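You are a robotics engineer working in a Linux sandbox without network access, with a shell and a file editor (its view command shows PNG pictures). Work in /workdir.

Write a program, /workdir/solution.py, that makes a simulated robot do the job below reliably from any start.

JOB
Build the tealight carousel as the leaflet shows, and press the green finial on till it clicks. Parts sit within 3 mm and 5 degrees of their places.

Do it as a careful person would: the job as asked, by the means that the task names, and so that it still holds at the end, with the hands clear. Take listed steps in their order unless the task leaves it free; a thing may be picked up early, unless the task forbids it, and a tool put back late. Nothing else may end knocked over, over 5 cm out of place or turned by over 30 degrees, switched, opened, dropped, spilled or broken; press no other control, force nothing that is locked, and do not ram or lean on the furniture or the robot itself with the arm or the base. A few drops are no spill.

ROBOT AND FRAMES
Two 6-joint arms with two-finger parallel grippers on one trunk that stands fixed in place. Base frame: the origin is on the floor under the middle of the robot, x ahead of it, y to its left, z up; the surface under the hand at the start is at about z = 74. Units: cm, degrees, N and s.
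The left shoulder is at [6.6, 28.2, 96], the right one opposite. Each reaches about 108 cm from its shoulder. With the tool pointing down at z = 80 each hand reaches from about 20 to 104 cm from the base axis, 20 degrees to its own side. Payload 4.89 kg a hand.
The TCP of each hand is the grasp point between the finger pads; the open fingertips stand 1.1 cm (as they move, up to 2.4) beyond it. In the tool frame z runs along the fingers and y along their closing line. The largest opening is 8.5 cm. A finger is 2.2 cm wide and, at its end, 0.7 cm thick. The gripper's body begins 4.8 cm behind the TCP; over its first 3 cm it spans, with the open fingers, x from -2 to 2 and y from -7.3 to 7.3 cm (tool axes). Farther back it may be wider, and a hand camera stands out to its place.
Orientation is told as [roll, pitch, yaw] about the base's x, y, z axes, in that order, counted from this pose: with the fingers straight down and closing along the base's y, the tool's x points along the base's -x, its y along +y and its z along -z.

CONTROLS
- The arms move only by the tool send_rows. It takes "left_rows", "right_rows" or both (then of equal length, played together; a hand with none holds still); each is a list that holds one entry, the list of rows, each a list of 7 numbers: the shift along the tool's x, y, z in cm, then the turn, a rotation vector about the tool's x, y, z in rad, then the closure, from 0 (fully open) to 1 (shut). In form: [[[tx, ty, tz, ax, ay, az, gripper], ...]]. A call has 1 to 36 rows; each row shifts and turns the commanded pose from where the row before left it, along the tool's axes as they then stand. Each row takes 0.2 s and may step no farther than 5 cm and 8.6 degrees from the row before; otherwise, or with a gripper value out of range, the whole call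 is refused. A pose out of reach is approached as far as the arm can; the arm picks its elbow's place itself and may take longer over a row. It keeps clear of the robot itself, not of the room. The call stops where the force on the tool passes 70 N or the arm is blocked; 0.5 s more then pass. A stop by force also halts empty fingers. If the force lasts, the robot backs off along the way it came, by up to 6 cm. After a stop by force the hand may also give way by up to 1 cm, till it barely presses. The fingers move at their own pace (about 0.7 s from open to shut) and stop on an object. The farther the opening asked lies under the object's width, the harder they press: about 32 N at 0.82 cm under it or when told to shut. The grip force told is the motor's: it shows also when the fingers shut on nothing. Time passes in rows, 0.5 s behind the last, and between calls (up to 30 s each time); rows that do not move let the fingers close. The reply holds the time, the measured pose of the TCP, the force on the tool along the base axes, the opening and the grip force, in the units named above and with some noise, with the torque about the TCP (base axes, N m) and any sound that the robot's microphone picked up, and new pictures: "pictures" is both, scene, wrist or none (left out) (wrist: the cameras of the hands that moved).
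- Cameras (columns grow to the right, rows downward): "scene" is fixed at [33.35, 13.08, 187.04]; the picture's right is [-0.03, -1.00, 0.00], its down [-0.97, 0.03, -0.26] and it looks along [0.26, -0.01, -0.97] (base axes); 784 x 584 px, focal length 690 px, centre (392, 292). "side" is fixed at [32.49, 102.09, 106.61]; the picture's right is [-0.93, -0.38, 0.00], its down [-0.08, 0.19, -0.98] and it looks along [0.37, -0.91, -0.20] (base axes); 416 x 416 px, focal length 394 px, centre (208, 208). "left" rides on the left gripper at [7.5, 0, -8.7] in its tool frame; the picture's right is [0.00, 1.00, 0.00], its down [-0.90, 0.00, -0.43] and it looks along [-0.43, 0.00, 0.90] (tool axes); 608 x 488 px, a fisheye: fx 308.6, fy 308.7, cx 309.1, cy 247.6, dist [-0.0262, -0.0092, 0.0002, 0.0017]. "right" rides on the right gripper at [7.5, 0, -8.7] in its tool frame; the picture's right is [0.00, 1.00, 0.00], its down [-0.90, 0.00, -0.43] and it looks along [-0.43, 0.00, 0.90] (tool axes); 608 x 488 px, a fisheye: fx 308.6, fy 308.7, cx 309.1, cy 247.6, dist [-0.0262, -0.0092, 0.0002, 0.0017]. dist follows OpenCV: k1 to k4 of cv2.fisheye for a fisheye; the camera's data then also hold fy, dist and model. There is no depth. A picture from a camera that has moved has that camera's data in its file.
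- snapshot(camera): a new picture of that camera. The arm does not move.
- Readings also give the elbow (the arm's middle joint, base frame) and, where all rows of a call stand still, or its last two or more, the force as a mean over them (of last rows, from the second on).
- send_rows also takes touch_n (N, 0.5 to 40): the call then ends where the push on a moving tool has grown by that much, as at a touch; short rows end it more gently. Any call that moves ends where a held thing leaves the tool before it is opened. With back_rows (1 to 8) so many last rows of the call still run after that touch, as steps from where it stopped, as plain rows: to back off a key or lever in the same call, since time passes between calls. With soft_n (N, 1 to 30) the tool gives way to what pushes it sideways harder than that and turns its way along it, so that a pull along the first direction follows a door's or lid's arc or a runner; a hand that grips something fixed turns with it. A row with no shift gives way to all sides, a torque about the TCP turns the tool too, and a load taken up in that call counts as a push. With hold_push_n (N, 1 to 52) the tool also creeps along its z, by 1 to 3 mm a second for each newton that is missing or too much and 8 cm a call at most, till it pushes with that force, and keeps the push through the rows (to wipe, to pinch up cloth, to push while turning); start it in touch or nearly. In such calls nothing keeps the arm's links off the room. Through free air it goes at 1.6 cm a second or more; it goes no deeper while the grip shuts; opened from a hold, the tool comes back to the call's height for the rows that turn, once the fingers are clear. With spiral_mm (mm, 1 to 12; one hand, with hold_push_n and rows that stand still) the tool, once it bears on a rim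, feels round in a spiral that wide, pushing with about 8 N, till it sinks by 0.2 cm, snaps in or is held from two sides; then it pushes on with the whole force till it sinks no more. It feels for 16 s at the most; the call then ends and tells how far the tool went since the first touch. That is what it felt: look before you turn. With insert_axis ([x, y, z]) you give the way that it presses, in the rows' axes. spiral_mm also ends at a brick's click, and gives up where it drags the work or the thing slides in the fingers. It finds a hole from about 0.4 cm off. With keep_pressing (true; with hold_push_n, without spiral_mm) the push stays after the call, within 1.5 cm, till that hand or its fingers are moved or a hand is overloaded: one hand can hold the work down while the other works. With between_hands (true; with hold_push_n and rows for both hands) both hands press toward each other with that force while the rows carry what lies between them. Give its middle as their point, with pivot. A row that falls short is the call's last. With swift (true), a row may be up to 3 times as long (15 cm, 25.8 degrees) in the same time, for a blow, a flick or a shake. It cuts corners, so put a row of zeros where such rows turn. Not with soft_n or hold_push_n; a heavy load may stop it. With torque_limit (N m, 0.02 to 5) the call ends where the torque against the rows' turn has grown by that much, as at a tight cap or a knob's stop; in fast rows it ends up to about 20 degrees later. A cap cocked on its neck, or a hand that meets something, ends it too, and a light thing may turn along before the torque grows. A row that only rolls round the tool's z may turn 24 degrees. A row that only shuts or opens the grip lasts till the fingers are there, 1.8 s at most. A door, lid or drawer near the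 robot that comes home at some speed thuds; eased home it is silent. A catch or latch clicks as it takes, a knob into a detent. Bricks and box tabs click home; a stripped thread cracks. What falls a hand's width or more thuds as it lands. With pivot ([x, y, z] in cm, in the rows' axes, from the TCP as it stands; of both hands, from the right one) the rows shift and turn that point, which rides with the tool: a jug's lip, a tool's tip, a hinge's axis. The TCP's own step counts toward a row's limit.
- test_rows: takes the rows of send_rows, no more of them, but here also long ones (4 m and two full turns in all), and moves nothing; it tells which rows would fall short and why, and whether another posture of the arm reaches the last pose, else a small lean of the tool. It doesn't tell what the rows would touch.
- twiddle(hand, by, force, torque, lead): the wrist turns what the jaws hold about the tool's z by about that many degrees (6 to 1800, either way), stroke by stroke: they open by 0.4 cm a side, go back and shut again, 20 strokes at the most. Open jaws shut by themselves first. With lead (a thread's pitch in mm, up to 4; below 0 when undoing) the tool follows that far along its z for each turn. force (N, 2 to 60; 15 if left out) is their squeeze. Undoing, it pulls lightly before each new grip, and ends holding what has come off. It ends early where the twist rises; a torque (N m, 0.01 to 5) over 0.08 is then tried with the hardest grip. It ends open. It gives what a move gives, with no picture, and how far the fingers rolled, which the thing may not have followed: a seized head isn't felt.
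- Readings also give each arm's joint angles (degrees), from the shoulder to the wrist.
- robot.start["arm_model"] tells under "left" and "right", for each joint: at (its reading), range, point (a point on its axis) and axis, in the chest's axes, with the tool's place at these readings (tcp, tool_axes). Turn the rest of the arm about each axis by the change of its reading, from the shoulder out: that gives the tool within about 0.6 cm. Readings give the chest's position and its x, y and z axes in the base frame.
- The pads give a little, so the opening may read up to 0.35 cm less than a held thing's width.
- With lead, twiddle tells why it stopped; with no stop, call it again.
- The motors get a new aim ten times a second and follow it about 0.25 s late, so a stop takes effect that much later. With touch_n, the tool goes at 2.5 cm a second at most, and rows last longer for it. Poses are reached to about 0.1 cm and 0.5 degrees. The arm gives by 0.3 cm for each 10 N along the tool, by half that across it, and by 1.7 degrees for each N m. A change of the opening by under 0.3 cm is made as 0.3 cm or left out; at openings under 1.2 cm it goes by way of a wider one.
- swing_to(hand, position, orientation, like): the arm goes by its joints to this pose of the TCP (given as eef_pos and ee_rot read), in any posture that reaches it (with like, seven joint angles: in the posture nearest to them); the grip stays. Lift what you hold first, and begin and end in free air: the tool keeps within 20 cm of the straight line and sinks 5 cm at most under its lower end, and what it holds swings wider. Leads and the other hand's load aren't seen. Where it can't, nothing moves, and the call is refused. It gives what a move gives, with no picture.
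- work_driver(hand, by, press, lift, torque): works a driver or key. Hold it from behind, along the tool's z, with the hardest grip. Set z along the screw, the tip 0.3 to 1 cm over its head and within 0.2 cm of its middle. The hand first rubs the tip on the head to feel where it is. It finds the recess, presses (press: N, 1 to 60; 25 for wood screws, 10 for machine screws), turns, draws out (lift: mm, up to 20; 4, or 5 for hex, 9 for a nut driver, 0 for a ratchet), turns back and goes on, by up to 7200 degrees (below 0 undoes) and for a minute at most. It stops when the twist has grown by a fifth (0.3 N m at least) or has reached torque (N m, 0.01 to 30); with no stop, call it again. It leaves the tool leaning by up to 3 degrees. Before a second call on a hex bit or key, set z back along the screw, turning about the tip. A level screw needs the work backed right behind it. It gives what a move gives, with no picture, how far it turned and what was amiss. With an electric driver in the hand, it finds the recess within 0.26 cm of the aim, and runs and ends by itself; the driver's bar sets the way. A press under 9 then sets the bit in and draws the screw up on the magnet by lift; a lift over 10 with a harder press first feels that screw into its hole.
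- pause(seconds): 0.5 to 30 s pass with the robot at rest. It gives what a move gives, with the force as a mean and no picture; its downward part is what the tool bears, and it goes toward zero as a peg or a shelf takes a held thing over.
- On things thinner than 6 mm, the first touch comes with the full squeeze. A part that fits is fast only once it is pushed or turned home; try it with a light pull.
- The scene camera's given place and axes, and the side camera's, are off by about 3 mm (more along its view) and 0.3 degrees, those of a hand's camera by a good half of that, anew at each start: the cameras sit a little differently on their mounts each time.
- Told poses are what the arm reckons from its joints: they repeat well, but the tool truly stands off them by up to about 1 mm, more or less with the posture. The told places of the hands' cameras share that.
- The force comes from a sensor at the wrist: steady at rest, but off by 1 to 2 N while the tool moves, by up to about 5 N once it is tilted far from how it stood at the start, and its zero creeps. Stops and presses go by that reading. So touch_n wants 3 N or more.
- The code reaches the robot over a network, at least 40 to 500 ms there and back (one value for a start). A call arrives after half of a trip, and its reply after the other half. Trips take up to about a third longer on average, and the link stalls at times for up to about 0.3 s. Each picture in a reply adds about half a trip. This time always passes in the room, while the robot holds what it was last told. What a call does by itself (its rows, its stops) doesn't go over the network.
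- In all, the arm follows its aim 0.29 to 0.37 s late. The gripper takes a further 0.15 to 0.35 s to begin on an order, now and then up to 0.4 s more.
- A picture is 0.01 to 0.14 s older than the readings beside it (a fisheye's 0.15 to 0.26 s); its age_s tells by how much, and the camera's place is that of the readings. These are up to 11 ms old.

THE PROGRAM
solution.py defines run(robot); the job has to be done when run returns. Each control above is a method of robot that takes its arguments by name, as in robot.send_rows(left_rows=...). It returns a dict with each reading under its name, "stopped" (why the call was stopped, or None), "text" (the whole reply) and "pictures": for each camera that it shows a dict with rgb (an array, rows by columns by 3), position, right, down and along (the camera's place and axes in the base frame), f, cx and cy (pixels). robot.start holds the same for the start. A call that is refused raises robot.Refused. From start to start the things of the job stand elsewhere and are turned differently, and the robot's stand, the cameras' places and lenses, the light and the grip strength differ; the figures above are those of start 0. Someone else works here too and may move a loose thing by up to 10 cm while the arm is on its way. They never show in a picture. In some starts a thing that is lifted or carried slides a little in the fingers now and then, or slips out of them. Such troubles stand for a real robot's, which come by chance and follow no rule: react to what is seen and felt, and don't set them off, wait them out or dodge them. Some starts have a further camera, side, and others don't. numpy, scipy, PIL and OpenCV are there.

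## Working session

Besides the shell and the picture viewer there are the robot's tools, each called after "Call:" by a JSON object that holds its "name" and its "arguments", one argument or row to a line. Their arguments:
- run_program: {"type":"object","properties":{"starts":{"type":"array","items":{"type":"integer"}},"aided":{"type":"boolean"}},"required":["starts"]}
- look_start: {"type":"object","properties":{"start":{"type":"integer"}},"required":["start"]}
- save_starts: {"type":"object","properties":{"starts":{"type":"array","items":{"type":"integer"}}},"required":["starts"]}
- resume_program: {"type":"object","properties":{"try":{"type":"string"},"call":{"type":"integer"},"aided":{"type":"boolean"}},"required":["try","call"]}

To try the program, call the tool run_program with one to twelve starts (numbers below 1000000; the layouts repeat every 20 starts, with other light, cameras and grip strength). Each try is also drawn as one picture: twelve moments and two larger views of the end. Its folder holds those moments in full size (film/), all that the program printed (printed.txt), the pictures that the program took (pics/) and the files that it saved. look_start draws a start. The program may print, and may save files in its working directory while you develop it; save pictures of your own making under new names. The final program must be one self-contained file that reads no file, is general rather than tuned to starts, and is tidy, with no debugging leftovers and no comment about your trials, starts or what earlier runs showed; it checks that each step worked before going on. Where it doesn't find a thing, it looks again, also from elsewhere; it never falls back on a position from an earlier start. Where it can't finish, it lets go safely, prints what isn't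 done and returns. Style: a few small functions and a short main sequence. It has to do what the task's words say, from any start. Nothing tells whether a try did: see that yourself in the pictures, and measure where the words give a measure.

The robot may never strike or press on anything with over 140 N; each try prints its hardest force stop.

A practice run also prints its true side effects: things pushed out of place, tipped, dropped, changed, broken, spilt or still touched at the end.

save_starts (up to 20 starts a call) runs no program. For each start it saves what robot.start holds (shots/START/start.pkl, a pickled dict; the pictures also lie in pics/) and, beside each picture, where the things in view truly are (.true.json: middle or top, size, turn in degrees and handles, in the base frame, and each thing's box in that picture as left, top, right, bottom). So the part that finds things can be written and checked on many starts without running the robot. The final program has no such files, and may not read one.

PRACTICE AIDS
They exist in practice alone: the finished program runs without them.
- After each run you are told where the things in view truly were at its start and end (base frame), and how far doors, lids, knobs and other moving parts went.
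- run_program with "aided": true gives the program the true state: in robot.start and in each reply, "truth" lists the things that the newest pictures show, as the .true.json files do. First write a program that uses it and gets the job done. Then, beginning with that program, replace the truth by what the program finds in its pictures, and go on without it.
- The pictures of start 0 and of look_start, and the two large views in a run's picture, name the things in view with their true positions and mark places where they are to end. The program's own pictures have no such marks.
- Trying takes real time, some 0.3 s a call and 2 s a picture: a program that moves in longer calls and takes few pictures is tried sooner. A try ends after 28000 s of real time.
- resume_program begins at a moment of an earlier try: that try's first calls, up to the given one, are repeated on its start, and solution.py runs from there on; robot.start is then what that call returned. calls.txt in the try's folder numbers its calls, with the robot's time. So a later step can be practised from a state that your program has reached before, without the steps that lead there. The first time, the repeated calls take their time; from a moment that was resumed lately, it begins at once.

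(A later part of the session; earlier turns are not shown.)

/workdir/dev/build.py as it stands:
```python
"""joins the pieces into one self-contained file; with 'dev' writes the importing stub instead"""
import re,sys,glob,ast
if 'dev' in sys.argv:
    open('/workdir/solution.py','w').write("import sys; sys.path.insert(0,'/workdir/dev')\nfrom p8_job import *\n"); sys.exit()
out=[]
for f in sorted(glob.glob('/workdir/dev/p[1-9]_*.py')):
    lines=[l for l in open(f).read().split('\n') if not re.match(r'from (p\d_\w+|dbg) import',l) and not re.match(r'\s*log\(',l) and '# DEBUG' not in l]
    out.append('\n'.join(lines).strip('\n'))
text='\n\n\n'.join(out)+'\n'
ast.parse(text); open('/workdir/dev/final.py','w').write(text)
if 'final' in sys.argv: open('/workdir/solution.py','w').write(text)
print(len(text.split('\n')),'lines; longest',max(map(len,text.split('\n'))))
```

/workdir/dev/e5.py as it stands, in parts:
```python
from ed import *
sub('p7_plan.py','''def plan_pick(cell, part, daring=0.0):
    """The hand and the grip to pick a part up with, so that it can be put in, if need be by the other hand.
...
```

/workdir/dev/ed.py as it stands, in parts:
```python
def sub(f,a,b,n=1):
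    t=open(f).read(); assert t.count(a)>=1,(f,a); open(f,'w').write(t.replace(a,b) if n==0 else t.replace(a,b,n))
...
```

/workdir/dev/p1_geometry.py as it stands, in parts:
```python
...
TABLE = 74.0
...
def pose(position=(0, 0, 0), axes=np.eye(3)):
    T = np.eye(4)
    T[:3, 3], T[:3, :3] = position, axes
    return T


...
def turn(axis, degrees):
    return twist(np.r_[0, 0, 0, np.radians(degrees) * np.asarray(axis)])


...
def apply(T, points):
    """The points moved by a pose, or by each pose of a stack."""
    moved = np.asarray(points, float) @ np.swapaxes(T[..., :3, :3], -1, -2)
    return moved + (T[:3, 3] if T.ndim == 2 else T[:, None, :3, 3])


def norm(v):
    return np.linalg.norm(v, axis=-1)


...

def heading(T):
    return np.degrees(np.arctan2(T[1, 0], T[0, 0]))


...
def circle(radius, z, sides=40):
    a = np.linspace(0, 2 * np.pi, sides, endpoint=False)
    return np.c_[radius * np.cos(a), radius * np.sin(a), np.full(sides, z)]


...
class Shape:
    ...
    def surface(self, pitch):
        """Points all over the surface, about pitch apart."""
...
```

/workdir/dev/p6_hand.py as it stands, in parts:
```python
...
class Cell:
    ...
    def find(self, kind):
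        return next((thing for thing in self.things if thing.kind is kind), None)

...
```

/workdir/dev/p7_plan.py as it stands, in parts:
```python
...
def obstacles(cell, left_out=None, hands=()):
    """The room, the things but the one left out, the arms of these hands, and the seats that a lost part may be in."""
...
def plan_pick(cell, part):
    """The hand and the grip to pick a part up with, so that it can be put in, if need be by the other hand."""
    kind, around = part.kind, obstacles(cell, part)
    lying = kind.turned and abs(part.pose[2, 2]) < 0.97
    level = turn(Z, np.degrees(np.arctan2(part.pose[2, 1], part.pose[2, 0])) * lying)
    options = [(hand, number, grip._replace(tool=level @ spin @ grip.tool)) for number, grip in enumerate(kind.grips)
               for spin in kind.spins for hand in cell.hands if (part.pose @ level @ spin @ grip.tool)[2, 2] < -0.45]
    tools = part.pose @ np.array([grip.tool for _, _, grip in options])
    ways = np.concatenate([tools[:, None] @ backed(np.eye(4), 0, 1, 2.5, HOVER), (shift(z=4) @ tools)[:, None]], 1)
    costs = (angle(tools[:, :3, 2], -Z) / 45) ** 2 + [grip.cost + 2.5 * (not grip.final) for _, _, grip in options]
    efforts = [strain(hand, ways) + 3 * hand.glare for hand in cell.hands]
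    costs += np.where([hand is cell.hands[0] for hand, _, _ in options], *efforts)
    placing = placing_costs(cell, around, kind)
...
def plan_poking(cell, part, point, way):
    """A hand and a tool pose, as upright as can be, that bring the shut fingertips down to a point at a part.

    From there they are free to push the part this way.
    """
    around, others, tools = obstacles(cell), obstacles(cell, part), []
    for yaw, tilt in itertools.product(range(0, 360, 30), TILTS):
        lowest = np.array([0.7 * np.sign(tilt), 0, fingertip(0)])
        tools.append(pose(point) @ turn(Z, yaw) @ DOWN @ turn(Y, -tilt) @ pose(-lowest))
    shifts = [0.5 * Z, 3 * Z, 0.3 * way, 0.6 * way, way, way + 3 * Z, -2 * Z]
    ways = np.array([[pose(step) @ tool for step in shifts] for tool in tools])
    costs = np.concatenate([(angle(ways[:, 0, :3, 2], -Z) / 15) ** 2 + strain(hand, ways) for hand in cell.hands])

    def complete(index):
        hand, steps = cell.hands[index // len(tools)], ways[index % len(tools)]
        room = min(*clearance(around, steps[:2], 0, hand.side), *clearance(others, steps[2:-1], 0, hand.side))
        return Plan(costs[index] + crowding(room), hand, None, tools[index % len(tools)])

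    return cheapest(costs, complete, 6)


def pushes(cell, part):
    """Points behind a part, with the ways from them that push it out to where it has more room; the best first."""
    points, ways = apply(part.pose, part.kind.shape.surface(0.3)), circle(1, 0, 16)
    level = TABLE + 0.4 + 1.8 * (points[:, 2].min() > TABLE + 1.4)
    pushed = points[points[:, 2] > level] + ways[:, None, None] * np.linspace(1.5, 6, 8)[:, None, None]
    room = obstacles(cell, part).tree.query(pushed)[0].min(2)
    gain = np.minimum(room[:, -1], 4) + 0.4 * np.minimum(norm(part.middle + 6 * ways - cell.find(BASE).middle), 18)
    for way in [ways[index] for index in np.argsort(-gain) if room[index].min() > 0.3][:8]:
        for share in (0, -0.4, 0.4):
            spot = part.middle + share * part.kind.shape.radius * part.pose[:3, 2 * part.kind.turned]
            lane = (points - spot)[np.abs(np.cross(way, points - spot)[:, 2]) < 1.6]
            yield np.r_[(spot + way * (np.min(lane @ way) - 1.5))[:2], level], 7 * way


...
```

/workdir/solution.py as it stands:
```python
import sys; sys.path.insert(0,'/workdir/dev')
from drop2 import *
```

```bash
cd /workdir/dev && cat p6_hand.py
```

```text
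from p5_find import *


# ---------------------------------------------------------------- the hands and what is known of the room

BALLS = {r: Shape([lathe((0.4, -0.92), (0.92, -0.4), (0.92, 0.4), (0.4, 0.92), sides=10) * r]) for r in set(BALL_RADII)}


def home(side):
    return shift(33, 58 * side, 106) @ DOWN


def arm_figures(side, tool, joints, gap):
    """The posed shapes of a gripper and of its arm."""
    balls = [(BALLS[radius], pose(centre)) for radius, centre in zip(BALL_RADII, arm_at(side, joints)[1][0])]
    return [(shape, tool) for shape in gripper(round(max(gap, 0), 1))] + balls


class Trouble(Exception):
    """A step that did not work, and is to be tried again from a new look."""


class Hand:
    """One arm. grip is the pose of the held thing in the tool's frame, and width its width between the pads.

    trail is its last route, and glare the washed-out share of its camera's picture. whim is the share of chance
    in its plans; it grows with each failure, so that the next go differs.
    """

    def __init__(self, robot, name, note_fall):
        self.robot, self.name, self.side, self.note_fall = robot, name, SIDES[name], note_fall
        self.held, self.grip, self.width, self.opening = None, None, None, OPEN
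        self.camera, self.calibrations, self.whim, self.sounds = CAMERA, [], 0.0, ""
        self.trail = np.array([home(self.side)] * 2)
        self.read(robot.start)
        self.glare = self.view(robot.start["pictures"][name]).washed_out.mean()

    def read(self, reply):
        axes = Rotation.from_euler("xyz", reply[self.name + "_ee_rot"], degrees=True).as_matrix()
        self.tool = pose(reply[self.name + "_eef_pos"], axes) @ DOWN
        self.joints = np.delete(reply[self.name + "_joint angles"], 2)
        self.gap, self.force, self.reply = reply[self.name + "_finger_gap"], reply[self.name + "_force"], reply
        self.sounds += reply.get("text", "").partition("heard:")[2].partition("\n")[0]
        if self.held:
            self.held.pose = self.tool @ self.grip

    def rows(self, poses):
        """The argument that asks for a row to each of the poses."""
        way, closure = [self.tool, *poses], float(np.clip(1 - self.opening / OPEN, 0, 1))
        return {self.name + "_rows": [[[*map(float, untwist(inv(a) @ b)), closure] for a, b in zip(way, way[1:])]]}

    def can_follow(self, poses):
        """Whether the robot itself finds the way within reach and clear of its own body."""
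        try:
            return "fall short" not in self.robot.test_rows(**self.rows(poses[::-(len(poses) // 36 + 1)][::-1]))["text"]
        except self.robot.Refused:
            return False

    def follow(self, poses, pictures="none", **options):
        """Takes the tool through the poses, a row for each; False if it was stopped or fell short."""
        for first in range(0, len(poses), 36):
            way, gap = poses[first:first + 36], self.gap
            self.read(self.robot.send_rows(**self.rows(way), pictures=pictures, **options))
            shut_on_nothing = self.gap < max(self.opening, 0) + 0.07 < gap - 0.07
            if self.held and (shut_on_nothing or "left the tool" in self.reply["text"]):
                part, self.held = self.held, None
                self.note_fall(part)
                raise Trouble(f"the {part.kind.name} slipped out of the {self.name} hand")
            if self.reply["stopped"] or not near(self.tool, way[-1], 1, 3):
                return False
        return True

    def feel(self, goal, step):
        """Moves toward the goal, unless it touches something first."""
        return self.follow(between(self.tool, goal, step), touch_n=4)

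    def go(self, poses):
        if not self.follow(poses):
            raise Trouble(f"the {self.name} hand did not get there: {self.reply['stopped'] or 'it fell short'}")

    def move(self, goal, step):
        self.go(between(self.tool, goal, step))

    def set_opening(self, opening):
        self.opening = min(opening, OPEN)
        self.follow([self.tool])

    def squeeze(self, kind, width):
        """Shuts on a part, lightly on a tealight's thin cup, and tells whether the fingers met it."""
        self.set_opening(width - (0.35 if kind is TEALIGHT else 0.9))
        return max(self.opening + 0.1, width - 0.4) < self.gap < width + 0.25 or self.gap < width < 0.3

    def hold(self, part, T, width):
        self.held, self.grip, self.width, part.pose = part, inv(self.tool) @ T, width, T

    def actual_grip(self):
        tool = inv(self.grip)
        final = self.width == self.held.kind.grips[0].width and tool[2, 2] < -0.6
        return Grip(tool, self.width, 0, final)

    def figures(self):
        return arm_figures(self.side, self.tool, self.joints, self.gap)

    def view(self, picture, screens=()):
        """A picture of the hand's camera. Open fingers in it tell how the camera sits on its mount."""
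        view = View(picture, self.tool @ self.camera, [], self)
        if self.gap > OPEN - 0.1 and len(self.calibrations) < 9:
            view.camera, doubt = self.tool @ CAMERA, (0.2, 0.2, 0.3, 0.1, 0.1, 0.1)
            fit = refine([view], open_pads(), self.tool, view.camera, doubt, (), (12, 8, 5, 3, 2, 2))
            if fit.score > 0.6:
                self.calibrations.append(untwist(inv(CAMERA) @ inv(fit.pose) @ view.camera))
                self.camera = CAMERA @ twist(np.median(self.calibrations, 0))
        view.camera, view.screens = self.tool @ self.camera, self.figures()[:2] + list(screens)
        return view


class Cell:
    """The robot and the things around it. lost is the kind of a part that was not where it was looked for."""

    def __init__(self, robot):
        self.robot, self.things, self.lost, self.scene_error = robot, [], None, np.eye(4)
        self.hands = [Hand(robot, name, self.note_fall) for name in SIDES]
        first = self.overview(robot.start)
        self.wall, self.cloth = find_wall(first), find_cloth(first)

    @property
    def clicked(self):
        return any(sound in hand.sounds for hand in self.hands for sound in ("snap", "click"))

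    def other(self, hand):
        return self.hands[hand is self.hands[0]]

    def vary(self, whim):
        for hand in self.hands:
            hand.whim += whim

    def find(self, kind):
        return next((thing for thing in self.things if thing.kind is kind), None)

    def without(self, *left_out):
        return [thing for thing in self.things if thing not in left_out]

    def loose(self):
        return [thing for thing in self.things if not thing.host and all(thing is not hand.held for hand in self.hands)]

    def built(self, kind):
        return [thing for thing in self.things if thing.kind is kind and thing.host]

    def next_kind(self):
        return next((kind for kind in STEPS if len(self.built(kind)) < STOCK[kind]), None)

    def relocate(self, thing, T):
        """Notes a thing's new pose; what has been built onto it goes along."""
        change = T @ inv(thing.pose)
        for part in self.things:
            if part.stands_on(thing):
                part.pose = change @ part.pose

    def seats(self, kind):
        """The poses in which a part of this kind may still be put in; a round one is turned like the base."""
        host = kind in STEPS and self.find(STEPS[kind].host)
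        seats = host.pose @ np.array(STEPS[kind].seats) if host and (host.host or host.kind is BASE) else ()
        return [seat @ turn(Z, (heading(self.find(BASE).pose) - heading(seat)) * kind.turned) for seat in seats
                if all(norm((part.pose - seat)[:3, 3]) > 0.9 for part in self.built(kind))]

    def settle(self, part):
        """Counts a part as built in if it sits in one of the free seats, and tells whether it does."""
        part.host = None
        for offset in [inv(seat) @ part.pose for seat in self.seats(part.kind)]:
            straight = angle(offset[:3, 2], Z) < 5.5 and (part.kind.turned or abs(heading(offset)) < 8)
            if straight and norm(offset[:3, 3]) < 0.45:
                part.host, part.pose = self.find(STEPS[part.kind].host), shift(z=-offset[2, 3]) @ part.pose
                break
        return part.host is not None

    def note_fall(self, part):
        """Guesses where a part has landed: in a free seat right under it, or else on the table."""
        below = [seat for seat in self.seats(part.kind) if norm((seat - part.pose)[:2, 3]) < 0.9]
        part.pose = below[0] if below else shift(z=TABLE + 1 - part.middle[2]) @ part.pose

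    def look(self, hand):
        hand.follow([hand.tool] * 2, pictures="wrist")
        return hand.view(hand.reply["pictures"][hand.name], self.other(hand).figures())

    def overview(self, reply=None):
        picture = (reply or self.robot.snapshot(camera="scene"))["pictures"]["scene"]
        axes = Rotation.from_matrix(np.c_[picture["right"], picture["down"], picture["along"]]).as_matrix()
        arms = [figure for hand in self.hands for figure in hand.figures()]
        return View(picture, self.scene_error @ pose(picture["position"], axes), arms)
```

```bash
cd /workdir/dev && mkdir -p bak11 && cp p?_*.py bak11/ && cat ed.py && grep -n "arctan2" p[3-8]_*.py; python - <<'E'
from ed import sub
sub('p1_geometry.py','''def heading(T):
    return np.degrees(np.arctan2(T[1, 0], T[0, 0]))
''','''def bearing(v):
    return np.degrees(np.arctan2(v[1], v[0]))


def heading(T):
    return bearing(T[:3, 0])
''')
sub('p7_plan.py','''level = turn(Z, np.degrees(np.arctan2(part.pose[2, 1], part.pose[2, 0])) * lying)''','''level = turn(Z, bearing(part.pose[2]) * lying)''')
sub('p7_plan.py','''tools.append(pose(point) @ turn(Z, yaw) @ DOWN''','''tools.append(pose(point) @ turn(Z, bearing(way) + yaw) @ DOWN''')
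sub('p7_plan.py','''    points, ways = apply(part.pose, part.kind.shape.surface(0.3)), circle(1, 0, 16)
    level = TABLE + 0.4 + 1.8 * (points[:, 2].min() > TABLE + 1.4)
    pushed = points[points[:, 2] > level] + ways[:, None, None] * np.linspace(1.5, 6, 8)[:, None, None]
    room = obstacles(cell, part).tree.query(pushed)[0].min(2)
    gain = np.minimum(room[:, -1], 4) + 0.4 * np.minimum(norm(part.middle + 6 * ways - cell.find(BASE).middle), 18)
    for way in [ways[index] for index in np.argsort(-gain) if room[index].min() > 0.3][:8]:
        for share in (0, -0.4, 0.4):
            spot = part.middle + share * part.kind.shape.radius * part.pose[:3, 2 * part.kind.turned]
            lane = (points - spot)[np.abs(np.cross(way, points - spot)[:, 2]) < 1.6]
            yield np.r_[(spot + way * (np.min(lane @ way) - 1.5))[:2], level], 7 * way
''','''    points, axis = apply(part.pose, part.kind.shape.surface(0.3)), part.pose[:3, 2 * part.kind.turned]
    ways = apply(turn(Z, bearing(axis)), circle(1, 0, 16))
    level = TABLE + 0.4 + 1.8 * (points[:, 2].min() > TABLE + 1.4)
    pushed = points[points[:, 2] > level] + ways[:, None, None] * np.linspace(0, 6, 9)[:, None, None]
    room = obstacles(cell, part).tree.query(pushed)[0].min(2)
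    free = room[:, 2:].min(1) > min(0.3, room[0, 0] - 0.1)
    gain = np.minimum(room[:, -1], 4) + 0.4 * np.minimum(norm(part.middle + 6 * ways - cell.find(BASE).middle), 18)
    for way in [ways[index] for index in np.argsort(-gain) if free[index]][:8]:
        reach = np.ptp(np.cross(way, points)[:, 2]) / 2
        for aside in (0, -0.45 * reach, 0.45 * reach, -0.8 * reach, 0.8 * reach):
            spot = part.middle + aside * np.cross(Z, way)
            lane = (points - spot)[np.abs(np.cross(way, points - spot)[:, 2]) < 1.6]
            yield np.r_[(spot + way * (np.min(lane @ way) - 1.5))[:2], level], 7 * way
''')
E
(time timeout 570 python t53.py 30 finial) 2>&1 | tail
```

```text
def sub(f,a,b,n=1):
    t=open(f).read(); assert t.count(a)>=1,(f,a); open(f,'w').write(t.replace(a,b) if n==0 else t.replace(a,b,n))
def cut(f,a,b,new):
    t=open(f).read(); i=t.index(a); j=t.index(b,i+1) if b else len(t); open(f,'w').write(t[:i]+new+t[j:])
p4_vision.py:36:        spread = self.spread(np.arctan2(norm(local[..., :2]), local[..., 2]))
p4_vision.py:206:            directions += list(4 * len(offsets) + np.round(np.arctan2(*normals.T) / np.pi * 4).astype(int) % 4)
p7_plan.py:170:    level = turn(Z, np.degrees(np.arctan2(part.pose[2, 1], part.pose[2, 0])) * lying)
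('finial', 'base', 0) n 12 grip 1 push 10 none [5]
('finial', 'block', 0) n 6 grip 3 push 3 none []
('finial', 'holder', 0) n 6 grip 4 push 2 none []
('finial', 'leaflet', 0) n 6 grip 4 push 1 none [9]

real	6m38.104s
user	12m27.331s
sys	0m1.235s
```

```bash
cd /workdir/dev && (nohup python t53.py 30 mast spindle > t53.out 2>&1 &) ; python build.py final && python -m pyflakes ../solution.py 2>&1 | head; grep -n "log(\|DEBUG\|traceback\|open(" ../solution.py; cat p4_vision.py
```

```text
1915 lines; longest 120
python3.13: No module named pyflakes
from p3_parts import *


# ---------------------------------------------------------------- pictures

HUES = {"wood": (24, 46, 0.2), "brown": (-12, 46, 0.17), "red": (-20, 12, 0.16), "green": (64, 170, 0.14),
        "brass": (34, 62, 0.25), "teal": (160, 198, 0.4)}
Fit = namedtuple("Fit", "score pose")


def best(fits):
    return max(fits, key=lambda fit: fit.score)


class View:
    """A picture, its camera's pose, and the shapes of the robot that may screen off a part of it."""

    def __init__(self, picture, camera, screens, hand=None):
        self.lens, self.camera, self.screens, self.hand = picture, camera, screens, hand
        self.centre = np.array([picture["cx"], picture["cy"]])
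        self.image = cv2.GaussianBlur(picture["rgb"].astype(np.float32), (0, 0), 0.6)
        self.washed_out = cv2.erode(np.uint8(self.image.min(2) > 245), np.ones((7, 7), np.uint8)) > 0

    @property
    def eye(self):
        return self.camera[:3, 3]

    def spread(self, off_axis):
        """How far from the picture's centre, in focal lengths, a ray at this angle lands."""
        if "dist" not in self.lens:
            return np.tan(np.minimum(off_axis, 1.4))
        return off_axis * np.polyval([*self.lens["dist"][::-1], 1], off_axis ** 2)

    def project(self, points):
        local = apply(inv(self.camera), points)
        spread = self.spread(np.arctan2(norm(local[..., :2]), local[..., 2]))
        focal = (self.lens["f"], self.lens.get("fy", self.lens["f"]))
        return unit(local[..., :2]) * spread[..., None] * focal + self.centre

    def pixels(self, points):
        """The rows and the columns of the pixels nearest to the points."""
        return np.clip(self.project(points).round().astype(int)[:, ::-1], 0, np.array(self.image.shape[:2]) - 1).T

    def sample(self, grid):
        """The picture's colours at a grid of places between its pixels."""
        return cv2.remap(self.image, grid.astype(np.float32), None, cv2.INTER_LINEAR)

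    def hit(self, pixel, point):
        """Where the ray through a pixel comes down to the height of a point."""
        offset, angles = (pixel - self.centre) / self.lens["f"], np.linspace(0, 1.4, 200)
        off_axis = np.interp(norm(offset), self.spread(angles), angles)
        ray = self.camera[:3, :3] @ np.r_[unit(offset) * np.sin(off_axis), np.cos(off_axis)]
        return self.eye + ray * (point[2] - self.eye[2]) / ray[2]

    def scale(self, point):
        return self.lens["f"] / norm(point - self.eye)

    def contour(self, solid):
        """The pixels round a convex solid, whose straight edges a fisheye bends."""
        rays = apply(aligning(solid.mean(0) - self.eye, Z), solid - self.eye)
        flat = (rays[:, :2] / np.maximum(rays[:, 2:], 0.1)).astype(np.float32)
        rim = solid[cv2.convexHull(flat, returnPoints=False)[:, 0]]
        return self.project(np.linspace(rim, np.roll(rim, -1, 0), 8, endpoint=False, axis=1).reshape(-1, 3))

    def draw(self, figures, grow=0):
        """A mask of the posed shapes."""
        mask = np.zeros(self.image.shape[:2], np.uint8)
        for shape, T in figures:
            if angle(apply(T, shape.middle) - self.eye, self.camera[:3, 2]) < 100:
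                for solid in shape.solids:
                    contour = np.clip(self.contour(apply(T, solid)), -3000, 3000)
                    cv2.fillPoly(mask, [contour.round().astype(np.int32)], 1)
        return cv2.dilate(mask, np.ones((2 * grow + 1,) * 2, np.uint8)) > 0

    def stamp(self, shape, T, zoom, half):
        """A small mask of one posed shape, centred on its middle."""
        mask, centre = np.zeros((2 * half + 1,) * 2, np.uint8), self.project(apply(T, shape.middle))
        pixels = np.round(16 * ((self.project(apply(T, shape.corners)) - centre) * zoom + half)).astype(np.int32)
        for solid in np.split(pixels, np.cumsum([len(solid) for solid in shape.solids[:-1]], dtype=int)):
            cv2.fillConvexPoly(mask, cv2.convexHull(solid), 1, shift=4)
        return mask

    def colours(self):
        """Masks of the colours, taking the bluish grey table for white."""
        brightness, balanced = self.image.max(2), self.image / (0.85, 0.92, 1.0)
        plain = (balanced.min(2) > 0.7 * balanced.max(2)) & (brightness >= np.percentile(brightness, 60))
        white = np.median(self.image[plain], 0) if plain.any() else np.full(3, 180, np.float32)
        hue, saturation, value = cv2.split(cv2.cvtColor(self.image / white, cv2.COLOR_RGB2HSV))
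        masks = {name: ((hue - low) % 360 < high - low) & (saturation > least) & (value > 0.14)
                 for name, (low, high, least) in HUES.items()}
        red = self.image[..., 0]
        around = cv2.resize(cv2.medianBlur(red[::8, ::8].astype(np.uint8), 31), red.shape[::-1])
        around = np.maximum(around, 0.9 * white[0])
        pale = np.where(self.image > 240, np.inf, self.image / white).min(2) > 0.78 * value
        masks["white"] = (red - around > 0.45 * (255 - around)) & (pale | (self.image.min(2) > 228))
        gleams = (value > 1.1) & cv2.dilate(masks["brass"].astype(np.uint8), np.ones((7, 7), np.uint8)).astype(bool)
        masks["brass"] |= gleams & masks["white"]
        masks["grey"] = (value < 0.85) & (saturation < 0.25) & (saturation > 0.02) & (np.abs(hue - 230) < 50)
        return masks

    def screened(self):
        return self.draw(self.screens, 2)

    def evidence(self, kind, others):
        """1 where the picture has the kind's colour, -1 where it has not, and between where that tells little."""
        alike = [thing.figure for thing in others if thing.kind.colour == kind.colour or thing.kind is LEAFLET
                 or kind is SPINDLE and thing.kind.colour in ("wood", "white")]
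        alike += [(RIMS, thing.pose) for thing in others if kind is SPINDLE and thing.kind is BASE]
        over_mast = [thing.figure for thing in others if kind is FINIAL and thing.kind is HUB and thing.host]
        coloured = self.colours[kind.colour] & (~self.draw(alike, 2) | self.draw(over_mast))
        doubtful = self.screened | self.draw([thing.figure for thing in others], 2)
        return np.where(coloured, 1, np.where(doubtful, -0.4, -1)).astype(np.float32)

    def shown(self, shape, T, points, others):
        """The indices of those points of a posed shape that the picture shows."""
        pixels = self.project(apply(T, points))
        inside = np.all((pixels > 8) & (pixels < np.array(self.image.shape[1::-1]) - 8), 1)
        if "dist" in self.lens:
            inside &= norm(pixels - self.centre) < 295
        shown = np.flatnonzero(inside & ~shape.hides(points, apply(inv(T), self.eye)))
        screens = self.screens + [thing.figure for thing in others]
        if screens:
            sight = unit(apply(T, shape.middle) - self.eye)
            aside = norm(np.cross([apply(place, screen.middle) - self.eye for screen, place in screens], sight))
            for (screen, place), distance in zip(screens, aside):
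                if distance < screen.radius + 1.5 * shape.radius:
                    back = inv(place)
                    shown = shown[~screen.hides(apply(back @ T, points[shown]), apply(back, self.eye), 0.08)]
        return shown

    def outline(self, shape, T, others):
        """The points on the edges that show, in the shape's frame, with their pixels and normals in the picture."""
        points, _, first, second = shape.edges.transpose(1, 0, 2)
        sight = apply(inv(T), self.eye) - points
        one, two = dot(sight, first) > 0, dot(sight, second) > 0
        edges = shape.edges[(one != two) | one & two & (dot(first, second) < 0.8)]
        edges = edges[self.shown(shape, T, edges[:, 0], others)]
        edges = edges[~self.washed_out[tuple(self.pixels(apply(T, edges[:, 0])))]]
        pixels = self.project(apply(T, edges[:, 0]))
        along = unit(self.project(apply(T, edges[:, 0] + 0.02 * edges[:, 1])) - pixels)
        return edges[:, 0], pixels, along[:, ::-1] * (-1, 1)

    def tint(self, kind, T, others):
        """Whether evenly spread pixels of a thing have its colour; those too bright to tell are left out."""
        pitch, points = kind.marks.radius / 16, kind.marks.surface(kind.marks.radius / 16)
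        pixels = self.pixels(apply(T, points[self.shown(kind.marks, T, points, others)]))
        spread = tuple(pixels[:, np.unique(pixels // (pitch * self.scale(T[:3, 3])), axis=1, return_index=True)[1]])
        coloured = self.colours[kind.colour][spread] | self.washed_out[spread] & (kind is TEALIGHT)
        return coloured[coloured | (self.image[spread][:, 0] < 250)]

    def edge_offsets(self, pixels, normals, reach):
        """How far along each normal the likeliest edge lies, in pixels; NaN where there is none."""
        if not len(pixels):
            return np.zeros(0)
        steps, profile = np.arange(-reach - 1, reach + 1.01, 0.5), 0
        for aside in (-1.5, 0, 1.5):
            grid = (pixels + aside * normals[:, ::-1] * (1, -1))[:, None] + steps[:, None] * normals[:, None]
            profile = profile + self.sample(grid) / 3
        slope, steps = norm(profile[:, 2:] - profile[:, :-2]), steps[2:-2]
        before, here, after = slope[:, :-2], slope[:, 1:-1], slope[:, 2:]
        merit = ((here >= before) & (here >= after) & (here > 6)) * np.sqrt(here) * np.exp(-1.4 * (steps / reach) ** 2)
        offsets = steps + 0.25 * (before - after) / np.minimum(before - 2 * here + after, -1e-6)
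        return np.where(merit.max(1) > 0, offsets[np.arange(len(pixels)), merit.argmax(1)], np.nan)


def match(view, evidence, shape, poses, reach=None):
    """How well the shape fits the evidence in each pose. With a reach, each is slid level to its best place."""
    middles = apply(np.array(poses), [shape.middle])[:, 0]
    centre, scale = view.project(middles.mean(0)), view.scale(middles.mean(0))
    zoom = min(1.0, 26 / (shape.radius * scale))
    half = int(1.3 * shape.radius * scale * zoom) + 4
    offsets = np.round((view.project(middles) - centre) * zoom).astype(int)
    slack = int(reach * scale * zoom) if reach else np.abs(offsets).max()
    frame = np.c_[zoom * np.eye(2), half + slack - zoom * centre]
    field = cv2.warpAffine(cv2.GaussianBlur(evidence, (0, 0), 0.4 / zoom), frame, (2 * (half + slack) + 1,) * 2)
    fits = []
    for T, middle, (column, row) in zip(poses, middles, offsets + slack):
        body = view.stamp(shape, T, zoom, half)
        ring = cv2.dilate(body, np.ones((5, 5), np.uint8)) - body
        template = np.float32(0.6 * body / max(body.sum(), 1) - 0.4 * ring / max(ring.sum(), 1))
        if reach:
            _, score, _, spot = cv2.minMaxLoc(cv2.matchTemplate(field, template, cv2.TM_CCORR))
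            fits.append(Fit(score, pose(view.hit(centre + (np.array(spot) - slack) / zoom, middle) - middle) @ T))
        else:
            fits.append(Fit(float(np.sum(field[row:row + len(body), column:column + len(body)] * template)), T))
    return fits


def refine(views, shape, T, frame, doubt, others=(), reaches=(6, 4, 3, 2, 2)):
    """Moves a shape till its edges lie on those of the pictures; the score is the share of them that do.

    doubt tells how far the pose may be off, along and about the axes of frame. In the score, the edges of
    each direction count about alike, however few they are.
    """
    def moved(step):
        return frame @ twist(step) @ inv(frame) @ T

    state, prior = np.zeros(6), np.diag(np.r_[doubt[:3], np.radians(doubt[3:])] ** -2.0)
    for reach in reaches:
        slopes, offsets, directions = [], [], []
        for view in views:
            points, pixels, normals = view.outline(shape, moved(state), others)
            offsets.append(view.edge_offsets(pixels, normals, reach))
            directions += list(4 * len(offsets) + np.round(np.arctan2(*normals.T) / np.pi * 4).astype(int) % 4)
            slopes.append(np.stack([dot(view.project(apply(moved(state + nudge), points)) - pixels, normals) / 1e-4
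                                    for nudge in 1e-4 * np.eye(6)], 1))
        slopes, offsets, step = np.vstack(slopes), np.nan_to_num(np.concatenate(offsets), nan=99), np.zeros(6)
        for _ in range(8):
            weights = (1 + ((offsets - slopes @ step) / max(0.7, reach / 3)) ** 2) ** -2 * 600 / max(len(offsets), 80)
            step = np.linalg.solve(slopes.T * weights @ slopes + prior, slopes.T * weights @ offsets - prior @ state)
        state = state + step
    shares = 1 / (np.bincount(directions + [0])[directions] + 15)
    return Fit(shares[np.abs(offsets - slopes @ step) < 0.9].sum() / max(shares.sum(), 0.8), moved(state))
```

```bash
cd /workdir/dev && cat p5_find.py
```

```text
from p4_vision import *


# ---------------------------------------------------------------- finding things

WORKTOP = Shape([box((26, 103), (-37, 64), (TABLE, TABLE + 1)), box((56, 103), (-52, -37), (TABLE, TABLE + 1))])
FLAT, FREE = (1, 1, 0.04, 0.5, 0.5, 15), (1, 1, 1, 15, 15, 15)


def resting_poses(kind, point, others):
    """The poses in which a thing may rest at a point: on the table, or on the base if that stands there."""
    bases = [other for other in others if other.kind is BASE and kind in STEPS]
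    apart = min([norm((base.middle - point)[:2]) for base in bases], default=np.inf)
    floors = [TABLE] * int(apart > 8) + [TABLE + 1.8] * int(apart < 10)
    return [shift(*point[:2], floor) @ rest for floor in floors for rest in kind.rests]


def tumbled_poses(kind, point):
    """Poses with the middle at point, in which a thing may lie or lean on another."""
    leans = [turn(Y, 90 - slope) for slope in range(-90, 91, 15)] if kind.turned else [
        turn(Y, pitch) @ turn(X, roll) for pitch in range(-30, 31, 15) for roll in range(0, 360, 30)]
    return [pose(point) @ turn(Z, yaw) @ lean @ pose(-kind.shape.middle) for lean in leans for yaw in range(0, 360, 12)]


def distinct(kind, fits, count):
    """The best so many fits that differ from each other in their turn or height."""
    def differ(A, B):
        return angle(A[:3, 2 * kind.turned:3].T, B[:3, 2 * kind.turned:3].T).max() > 25 or abs(A[2, 3] - B[2, 3]) > 0.5

    kept = []
    for fit in sorted(fits, key=lambda fit: -fit.score):
        if len(kept) < count and all(differ(fit.pose, other.pose) for other in kept):
            kept.append(fit)
    return kept


def buried(kind, T, others):
    """The share of a thing that would be in the table or in other things."""
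    points = apply(T, kind.shape.surface(kind.shape.radius / 12))
    share = np.mean(points[:, 2] < TABLE - 0.6)
    if T[2, 2] > 0.98:  # An upright thing may stand in a hole, but no hole goes down to the table.
        points = [T[:3, 3] + 0.4 * Z] if T[2, 3] < TABLE + 0.3 and kind is not BASE else []
    for other in others:
        if len(points) and norm(other.middle - points[0]) < other.kind.shape.radius + 2 * kind.shape.radius:
            share += other.contains(points).mean()
    return share


def judge(views, kind, T, frame, doubt, others, reaches=(6, 4, 3, 2, 2), colour=0.2):
    """Refines a pose; the score, up to 1, tells how well its edges and its colour agree with the pictures."""
    score, T = refine(views, kind.marks if kind is LEAFLET else kind.shape, T, frame, doubt, others, reaches)
    tints = np.concatenate([view.tint(kind, T, others) for view in views])
    colour *= kind is not TEALIGHT or T[2, 2] > 0.8  # Wax looks white only in the light from above.
    return Fit((1 - colour) * score + colour * tints.sum() / max(len(tints), 20) - 2 * buried(kind, T, others), T)


def judge_seats(views, kind, seats, others):
    return [judge(views, kind, seat, seat, (0.1, 0.1, 0.1, 1, 1, 3), others, colour=0.5) for seat in seats]


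def triangulate(views, kind, fits):
    """One fit from those that two views have of a thing in the same turn."""
    rays = [unit(apply(fit.pose, kind.marks.middle) - view.eye) for view, fit in zip(views, fits)]
    lengths = np.linalg.lstsq(np.c_[rays[0], -rays[1]], views[1].eye - views[0].eye)[0]
    one, two = (view.eye + length * ray for view, length, ray in zip(views, lengths, rays))
    T = pose((one + two) / 2 - apply(fits[0].pose, kind.marks.middle)) @ fits[0].pose
    return Fit((fits[0].score + fits[1].score) / 2 - 0.1 * norm(one - two), T)


def identify(views, kind, poses, reach, others):
    """The best of the poses, slid to its place and refined: on the table with one view, anywhere with two."""
    evidence = [view.evidence(kind, others) for view in views]
    matches = [match(view, field, kind.marks, poses, reach) for view, field in zip(views, evidence)]
    if len(views) == 1:
        guesses, doubt = distinct(kind, [Fit(score - buried(kind, T, others), T) for score, T in matches[0]], 3), FLAT
    else:
        guesses, doubt = distinct(kind, [triangulate(views, kind, pair) for pair in zip(*matches)], 10), FREE
    yaws = range(0, SYMMETRY.get(kind, 1), 8)
    guesses = [T @ turn(Z, yaw) for _, T in guesses for yaw in (yaws if T[2, 2] > 0.9 else [0])]
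    reaches = (6, 4, 3, 2, 2) if "dist" in views[0].lens or kind.shape.radius > 12 else (3, 2, 1.5)
    fits = [judge(views, kind, T, pose(apply(T, kind.shape.middle)), doubt, others, reaches, 0.5) for T in guesses]
    areas = [match(views[0], evidence[0], kind.marks, [T])[0].score for _, T in fits]
    return best(Fit(0.7 * score + 0.3 * area - 0.08 * (T[2, 2] < -0.5), T) for (score, T), area in zip(fits, areas))


def find_by_edges(views, kind, point, others):
    """The resting pose near a point that the edges bear out best, for a thing whose colour does not show."""
    span, fits = np.arange(-1.6, 1.7, 0.16), []
    slides = box(span, span, [0])
    for T in resting_poses(kind, point, others):
        strength = np.zeros(len(slides))
        for view in views:
            points, _, normals = view.outline(kind.shape, T, others)
            if len(points):
                pixels = view.project(apply(T, points) + slides[:, None])
                inner, outer = (view.sample(pixels + normals * way) for way in (1.5, -1.5))
                strength += np.minimum(norm(inner - outer), 20).mean(1)
        fits.append(Fit(strength.max(), pose(slides[strength.argmax()]) @ T))
    return best(judge(views, kind, T, pose(apply(T, kind.shape.middle)), FLAT, others, (3, 2, 2))
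                for _, T in distinct(kind, fits, 4))


def find_grip(views, hand, others):
    """Where the held part is. It may have slid along the pads or turned between them, but likelier has not."""
    kind, expected, frame = hand.held.kind, hand.held.pose, hand.tool @ shift(z=fingertip(hand.width) - 1.07)

    def merit(fit):
        return fit.score - 0.06 * norm(untwist(inv(frame) @ fit.pose @ inv(expected) @ frame) * (1, 1, 1, 3, 3, 3))

    steps = np.arange(-1.25, 1.3, 0.25)
    slides = [frame @ shift(x, 0, z) @ turn(Y, tilt) @ inv(frame) @ expected
              for x, z, tilt in box(steps, steps, range(-36, 37, 6))]
    guesses = sorted(match(views[-1], views[-1].evidence(kind, others), kind.shape, slides), key=merit, reverse=True)
    return max((judge(views, kind, T, frame, (0.2, 0.04, 0.2, 0.4, 3, 0.4), others, (8, 6, 4, 3, 2, 2))
                for T in [expected] + [guess.pose for guess in guesses[:18:3]]), key=merit)


def by_wick(views, T, others):
    """A tealight's pose with the wick on the right end. Where glare hides the wick, one that lies flat is upright."""
    facing, averted = sorted((T, T @ overturn(1.7)), key=lambda end: angle(views[-1].eye - end[:3, 3], end[:3, 2]))
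    span, patches = np.arange(-0.24, 0.25, 0.04), []
    for view in views:
        if 15 < angle(view.eye - facing[:3, 3], facing[:3, 2]) < 70 and view.hand.glare < 0.1:
            pixels = tuple(view.pixels(apply(facing, box(span, span, [1.8, 2.1]))))
            patches.append([view.image[pixels], cv2.medianBlur(view.image.astype(np.uint8), 9)[pixels]])
    by_wick.log = [round(float(np.abs(a / b.clip(1) - 1).max()), 2) for a, b in patches]  # DEBUG
    if not patches:
        return T
    (middle, wax), tip = np.concatenate(patches, 1), apply(averted, [2.3 * Z])
    flat = tip[0, 2] < TABLE - 0.3 or any(other.contains(tip)[0] for other in others)
    return facing if np.abs(middle / wax.clip(1) - 1).max() > 0.055 or flat and wax.min() > 240 else averted


def by_peg(views, T, others):
    """A vane's pose, rolled over if the views have the peg on its other side."""
    same, rolled = (judge(views, VANE, guess, guess, (0.05, 0.05, 0.05, 0.5, 0.5, 0.5), others, (3, 2)).score
                    for guess in (T, T @ overturn(1.2)))
    by_wick.log = np.round([same, rolled], 2)  # DEBUG
    return T @ overturn(1.2) if rolled > same + 0.08 else T


def by_hole(views, T, others):
    """The pose of a mast that does not stand, with the hole at the right end if a view shows either end."""
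    face = lathe((0.2, 11.5), (0.8, 11.5))
    for view, (end, other) in itertools.product(views[::-1], itertools.permutations((T, T @ overturn(11.5)))):
        aslant = angle(view.eye - apply(end, 11.5 * Z), end[:3, 2])
        if T[2, 2] < 0.95 and aslant < 75 and len(view.shown(MAST.shape, end, face, others)) == len(face):
            middle, rim = np.median(view.image[tuple(view.pixels(apply(end, face)))].sum(1).reshape(2, -1), 1)
            by_wick.log = round(aslant), round(float(middle / rim), 2)  # DEBUG
            return end if middle < 0.88 * rim else other
    return T


def right_way_up(views, kind, T, others):
    check = {TEALIGHT: by_wick, VANE: by_peg, MAST: by_hole}.get(kind)
    return check(views, T, others) if check else T


def find_turn(view, hub, vanes, others):
    """By how much the hub has turned, as the vanes in it show in a view of them all."""
    holes = [min(HOLES, key=lambda hole: norm((hub.pose @ hole - vane.pose)[:3, 3])) for vane in vanes]
    shape = Shape([apply(hole, solid) for hole in holes for solid in VANE.shape.solids[::2]], pitch=0.3)
    fits = [Fit(score - min(abs(yaw), 40) / 500, T) for yaw in range(-180, 180, 4) for score, T in
            [refine([view], shape, hub.pose @ turn(Z, yaw), hub.pose, (0.1, 0.1, 0.1, 0.5, 0.5, 3), others, (6, 4, 2))]]
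    return heading(inv(hub.pose) @ best(fits).pose) if best(fits).score > 0.5 else 0.0


def find_wall(view):
    """How far ahead the wall stands, by the edges of its foot and of its sill."""
    places, merit = np.arange(95, 112, 0.25), 0
    for x, z in ((0, TABLE), (-5.7, 90.8), (-5.4, 92.8)):
        edge, contrasts = box([x], range(-40, 10, 2), [z]), []
        for place in places:
            seen = edge[view.shown(WALL, shift(place), edge, ())] + place * X
            before, behind = (view.image[tuple(view.pixels(seen + step * (X + Z)))].sum(1) for step in (-0.25, 0.25))
            contrasts.append(abs(np.median(before - behind)) if len(seen) > 5 else 0)
        merit = merit + np.sqrt(np.convolve(contrasts, np.hanning(7), "same"))
    return places[merit.argmax()]


def find_cloth(view):
    """Points over the teal cloth, as high as the things that lie on it."""
    spots = box(range(22, 90), range(-60, -20), [TABLE + 1.5])
    teal = cv2.erode((view.colours["teal"] & ~view.screened).astype(np.uint8), np.ones((7, 7), np.uint8))
    spots = spots[np.pad(teal[1:-1, 1:-1], 1)[tuple(view.pixels(spots))] > 0]
    return np.vstack([spots + height * Z for height in (0, 1.5, 3, 4.5)])


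def still_there(view, thing, others):
    """Whether the picture bears out where a thing is thought to be, or at least does not deny it."""
    marks = thing.kind.marks
    if match(view, view.evidence(thing.kind, others), marks, [thing.pose], 1.5)[0].score > 0.35:
        return True
    return view.screened[tuple(view.pixels(apply(thing.pose, marks.corners)))].mean() > 0.3


def likeliest_point(views, kind, others, around):
    """The point, near or below the given one, at which all the views show most of the kind's colour."""
    span, heights = np.arange(-8, 8.1, 0.3), np.arange(TABLE + 0.6, max(around[2], TABLE + 4) + 2, 0.3)
    points, votes = box(around[0] + span, around[1] + span, heights), 0
    for view in views:
        blurred = cv2.GaussianBlur(view.evidence(kind, others), (0, 0), 0.6 * view.scale(around))
        votes = votes + np.pad(blurred[1:-1, 1:-1], 1, constant_values=-1)[tuple(view.pixels(points))]
    return points[votes.argmax()]


def find_tumbled(views, kind, around, others):
    """The best fit, in any pose, of a thing that two views show near a point."""
    point = likeliest_point(views, kind, others, around)
    fit = identify(views, kind, tumbled_poses(kind, point), kind.shape.radius, others)
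    if fit.score >= 0.65:
        return fit
    return best([Fit(fit.score - 0.1, fit.pose), find_by_edges(views, kind, point, others)])


def mast_in_block(view, others):
    """A list with the mast, if it stands in one of the holes of its block."""
    holes = [thing.pose @ shift(x, 0, 0.6) for thing in others if thing.kind is BLOCK for x in (2.8, -2.8)]
    fits = [judge([view], MAST, T, T, (0.4, 0.4, 0.04, 0.5, 0.5, 1), others, (3, 2, 1.5), 0.5) for T in holes]
    return [Thing(MAST, best(fits).pose)] if fits and best(fits).score > 0.5 else []


def home_in(view, evidence, kind, seed, size, others):
    """The best fit of a resting thing to a patch of its colour, of this size, round the seed."""
    widest = size / 2 + kind.shape.radius * (1 if kind is LEAFLET else 0.4)
    for reach in [min(widest, 40)] + [finer for finer in (widest / 5, widest / 25) if finer > 1.5]:
        rough = best(match(view, evidence, kind.marks, resting_poses(kind, seed, others), reach))
        seed = apply(rough.pose, kind.marks.middle)
    return identify([view], kind, resting_poses(kind, seed, others), 1.5, others) if rough.score > 0.2 else rough


def search(view, kind, count, others):
    """Up to count things of a kind on the worktop, leaving aside what the other things account for."""
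    if kind is MAST and count and (standing := mast_in_block(view, others)):
        return standing
    found, known = [], list(others)
    untried = view.draw([(WORKTOP, np.eye(4))]) & ~view.draw([(KEEP_OFF, np.eye(4))]) & ~view.draw(view.screens, 12)
    evidence = view.evidence(kind, known)
    while sum(fit.score > 0.75 for fit in found) < count:
        _, labels, stats, centres = cv2.connectedComponentsWithStats(((evidence > 0) & untried).astype(np.uint8))
        if len(stats) < 2:
            break
        blob = 1 + stats[1:, cv2.CC_STAT_AREA].argmax()
        area, seed = stats[blob, cv2.CC_STAT_AREA], view.hit(centres[blob], Z * (TABLE + min(kind.shape.middle[2], 5)))
        if area / view.scale(seed) ** 2 < 0.12 * kind.shape.radius ** 1.5:
            break
        fit = home_in(view, evidence, kind, seed, stats[blob, 2:4].max() / view.scale(seed), known)
        fresh = fit.score > 0.45 and view.draw([(kind.shape, fit.pose)])[labels > 0].sum() > 0.1 * area
        if fresh:
            found.append(fit)
            known.append(Thing(kind, fit.pose))
            evidence = view.evidence(kind, known)
        untried &= ~view.draw([(kind.shape, fit.pose)], 2) if fresh else labels != blob
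    return [Thing(kind, fit.pose) for fit in sorted(found, key=lambda fit: -fit.score)[:count]]
```

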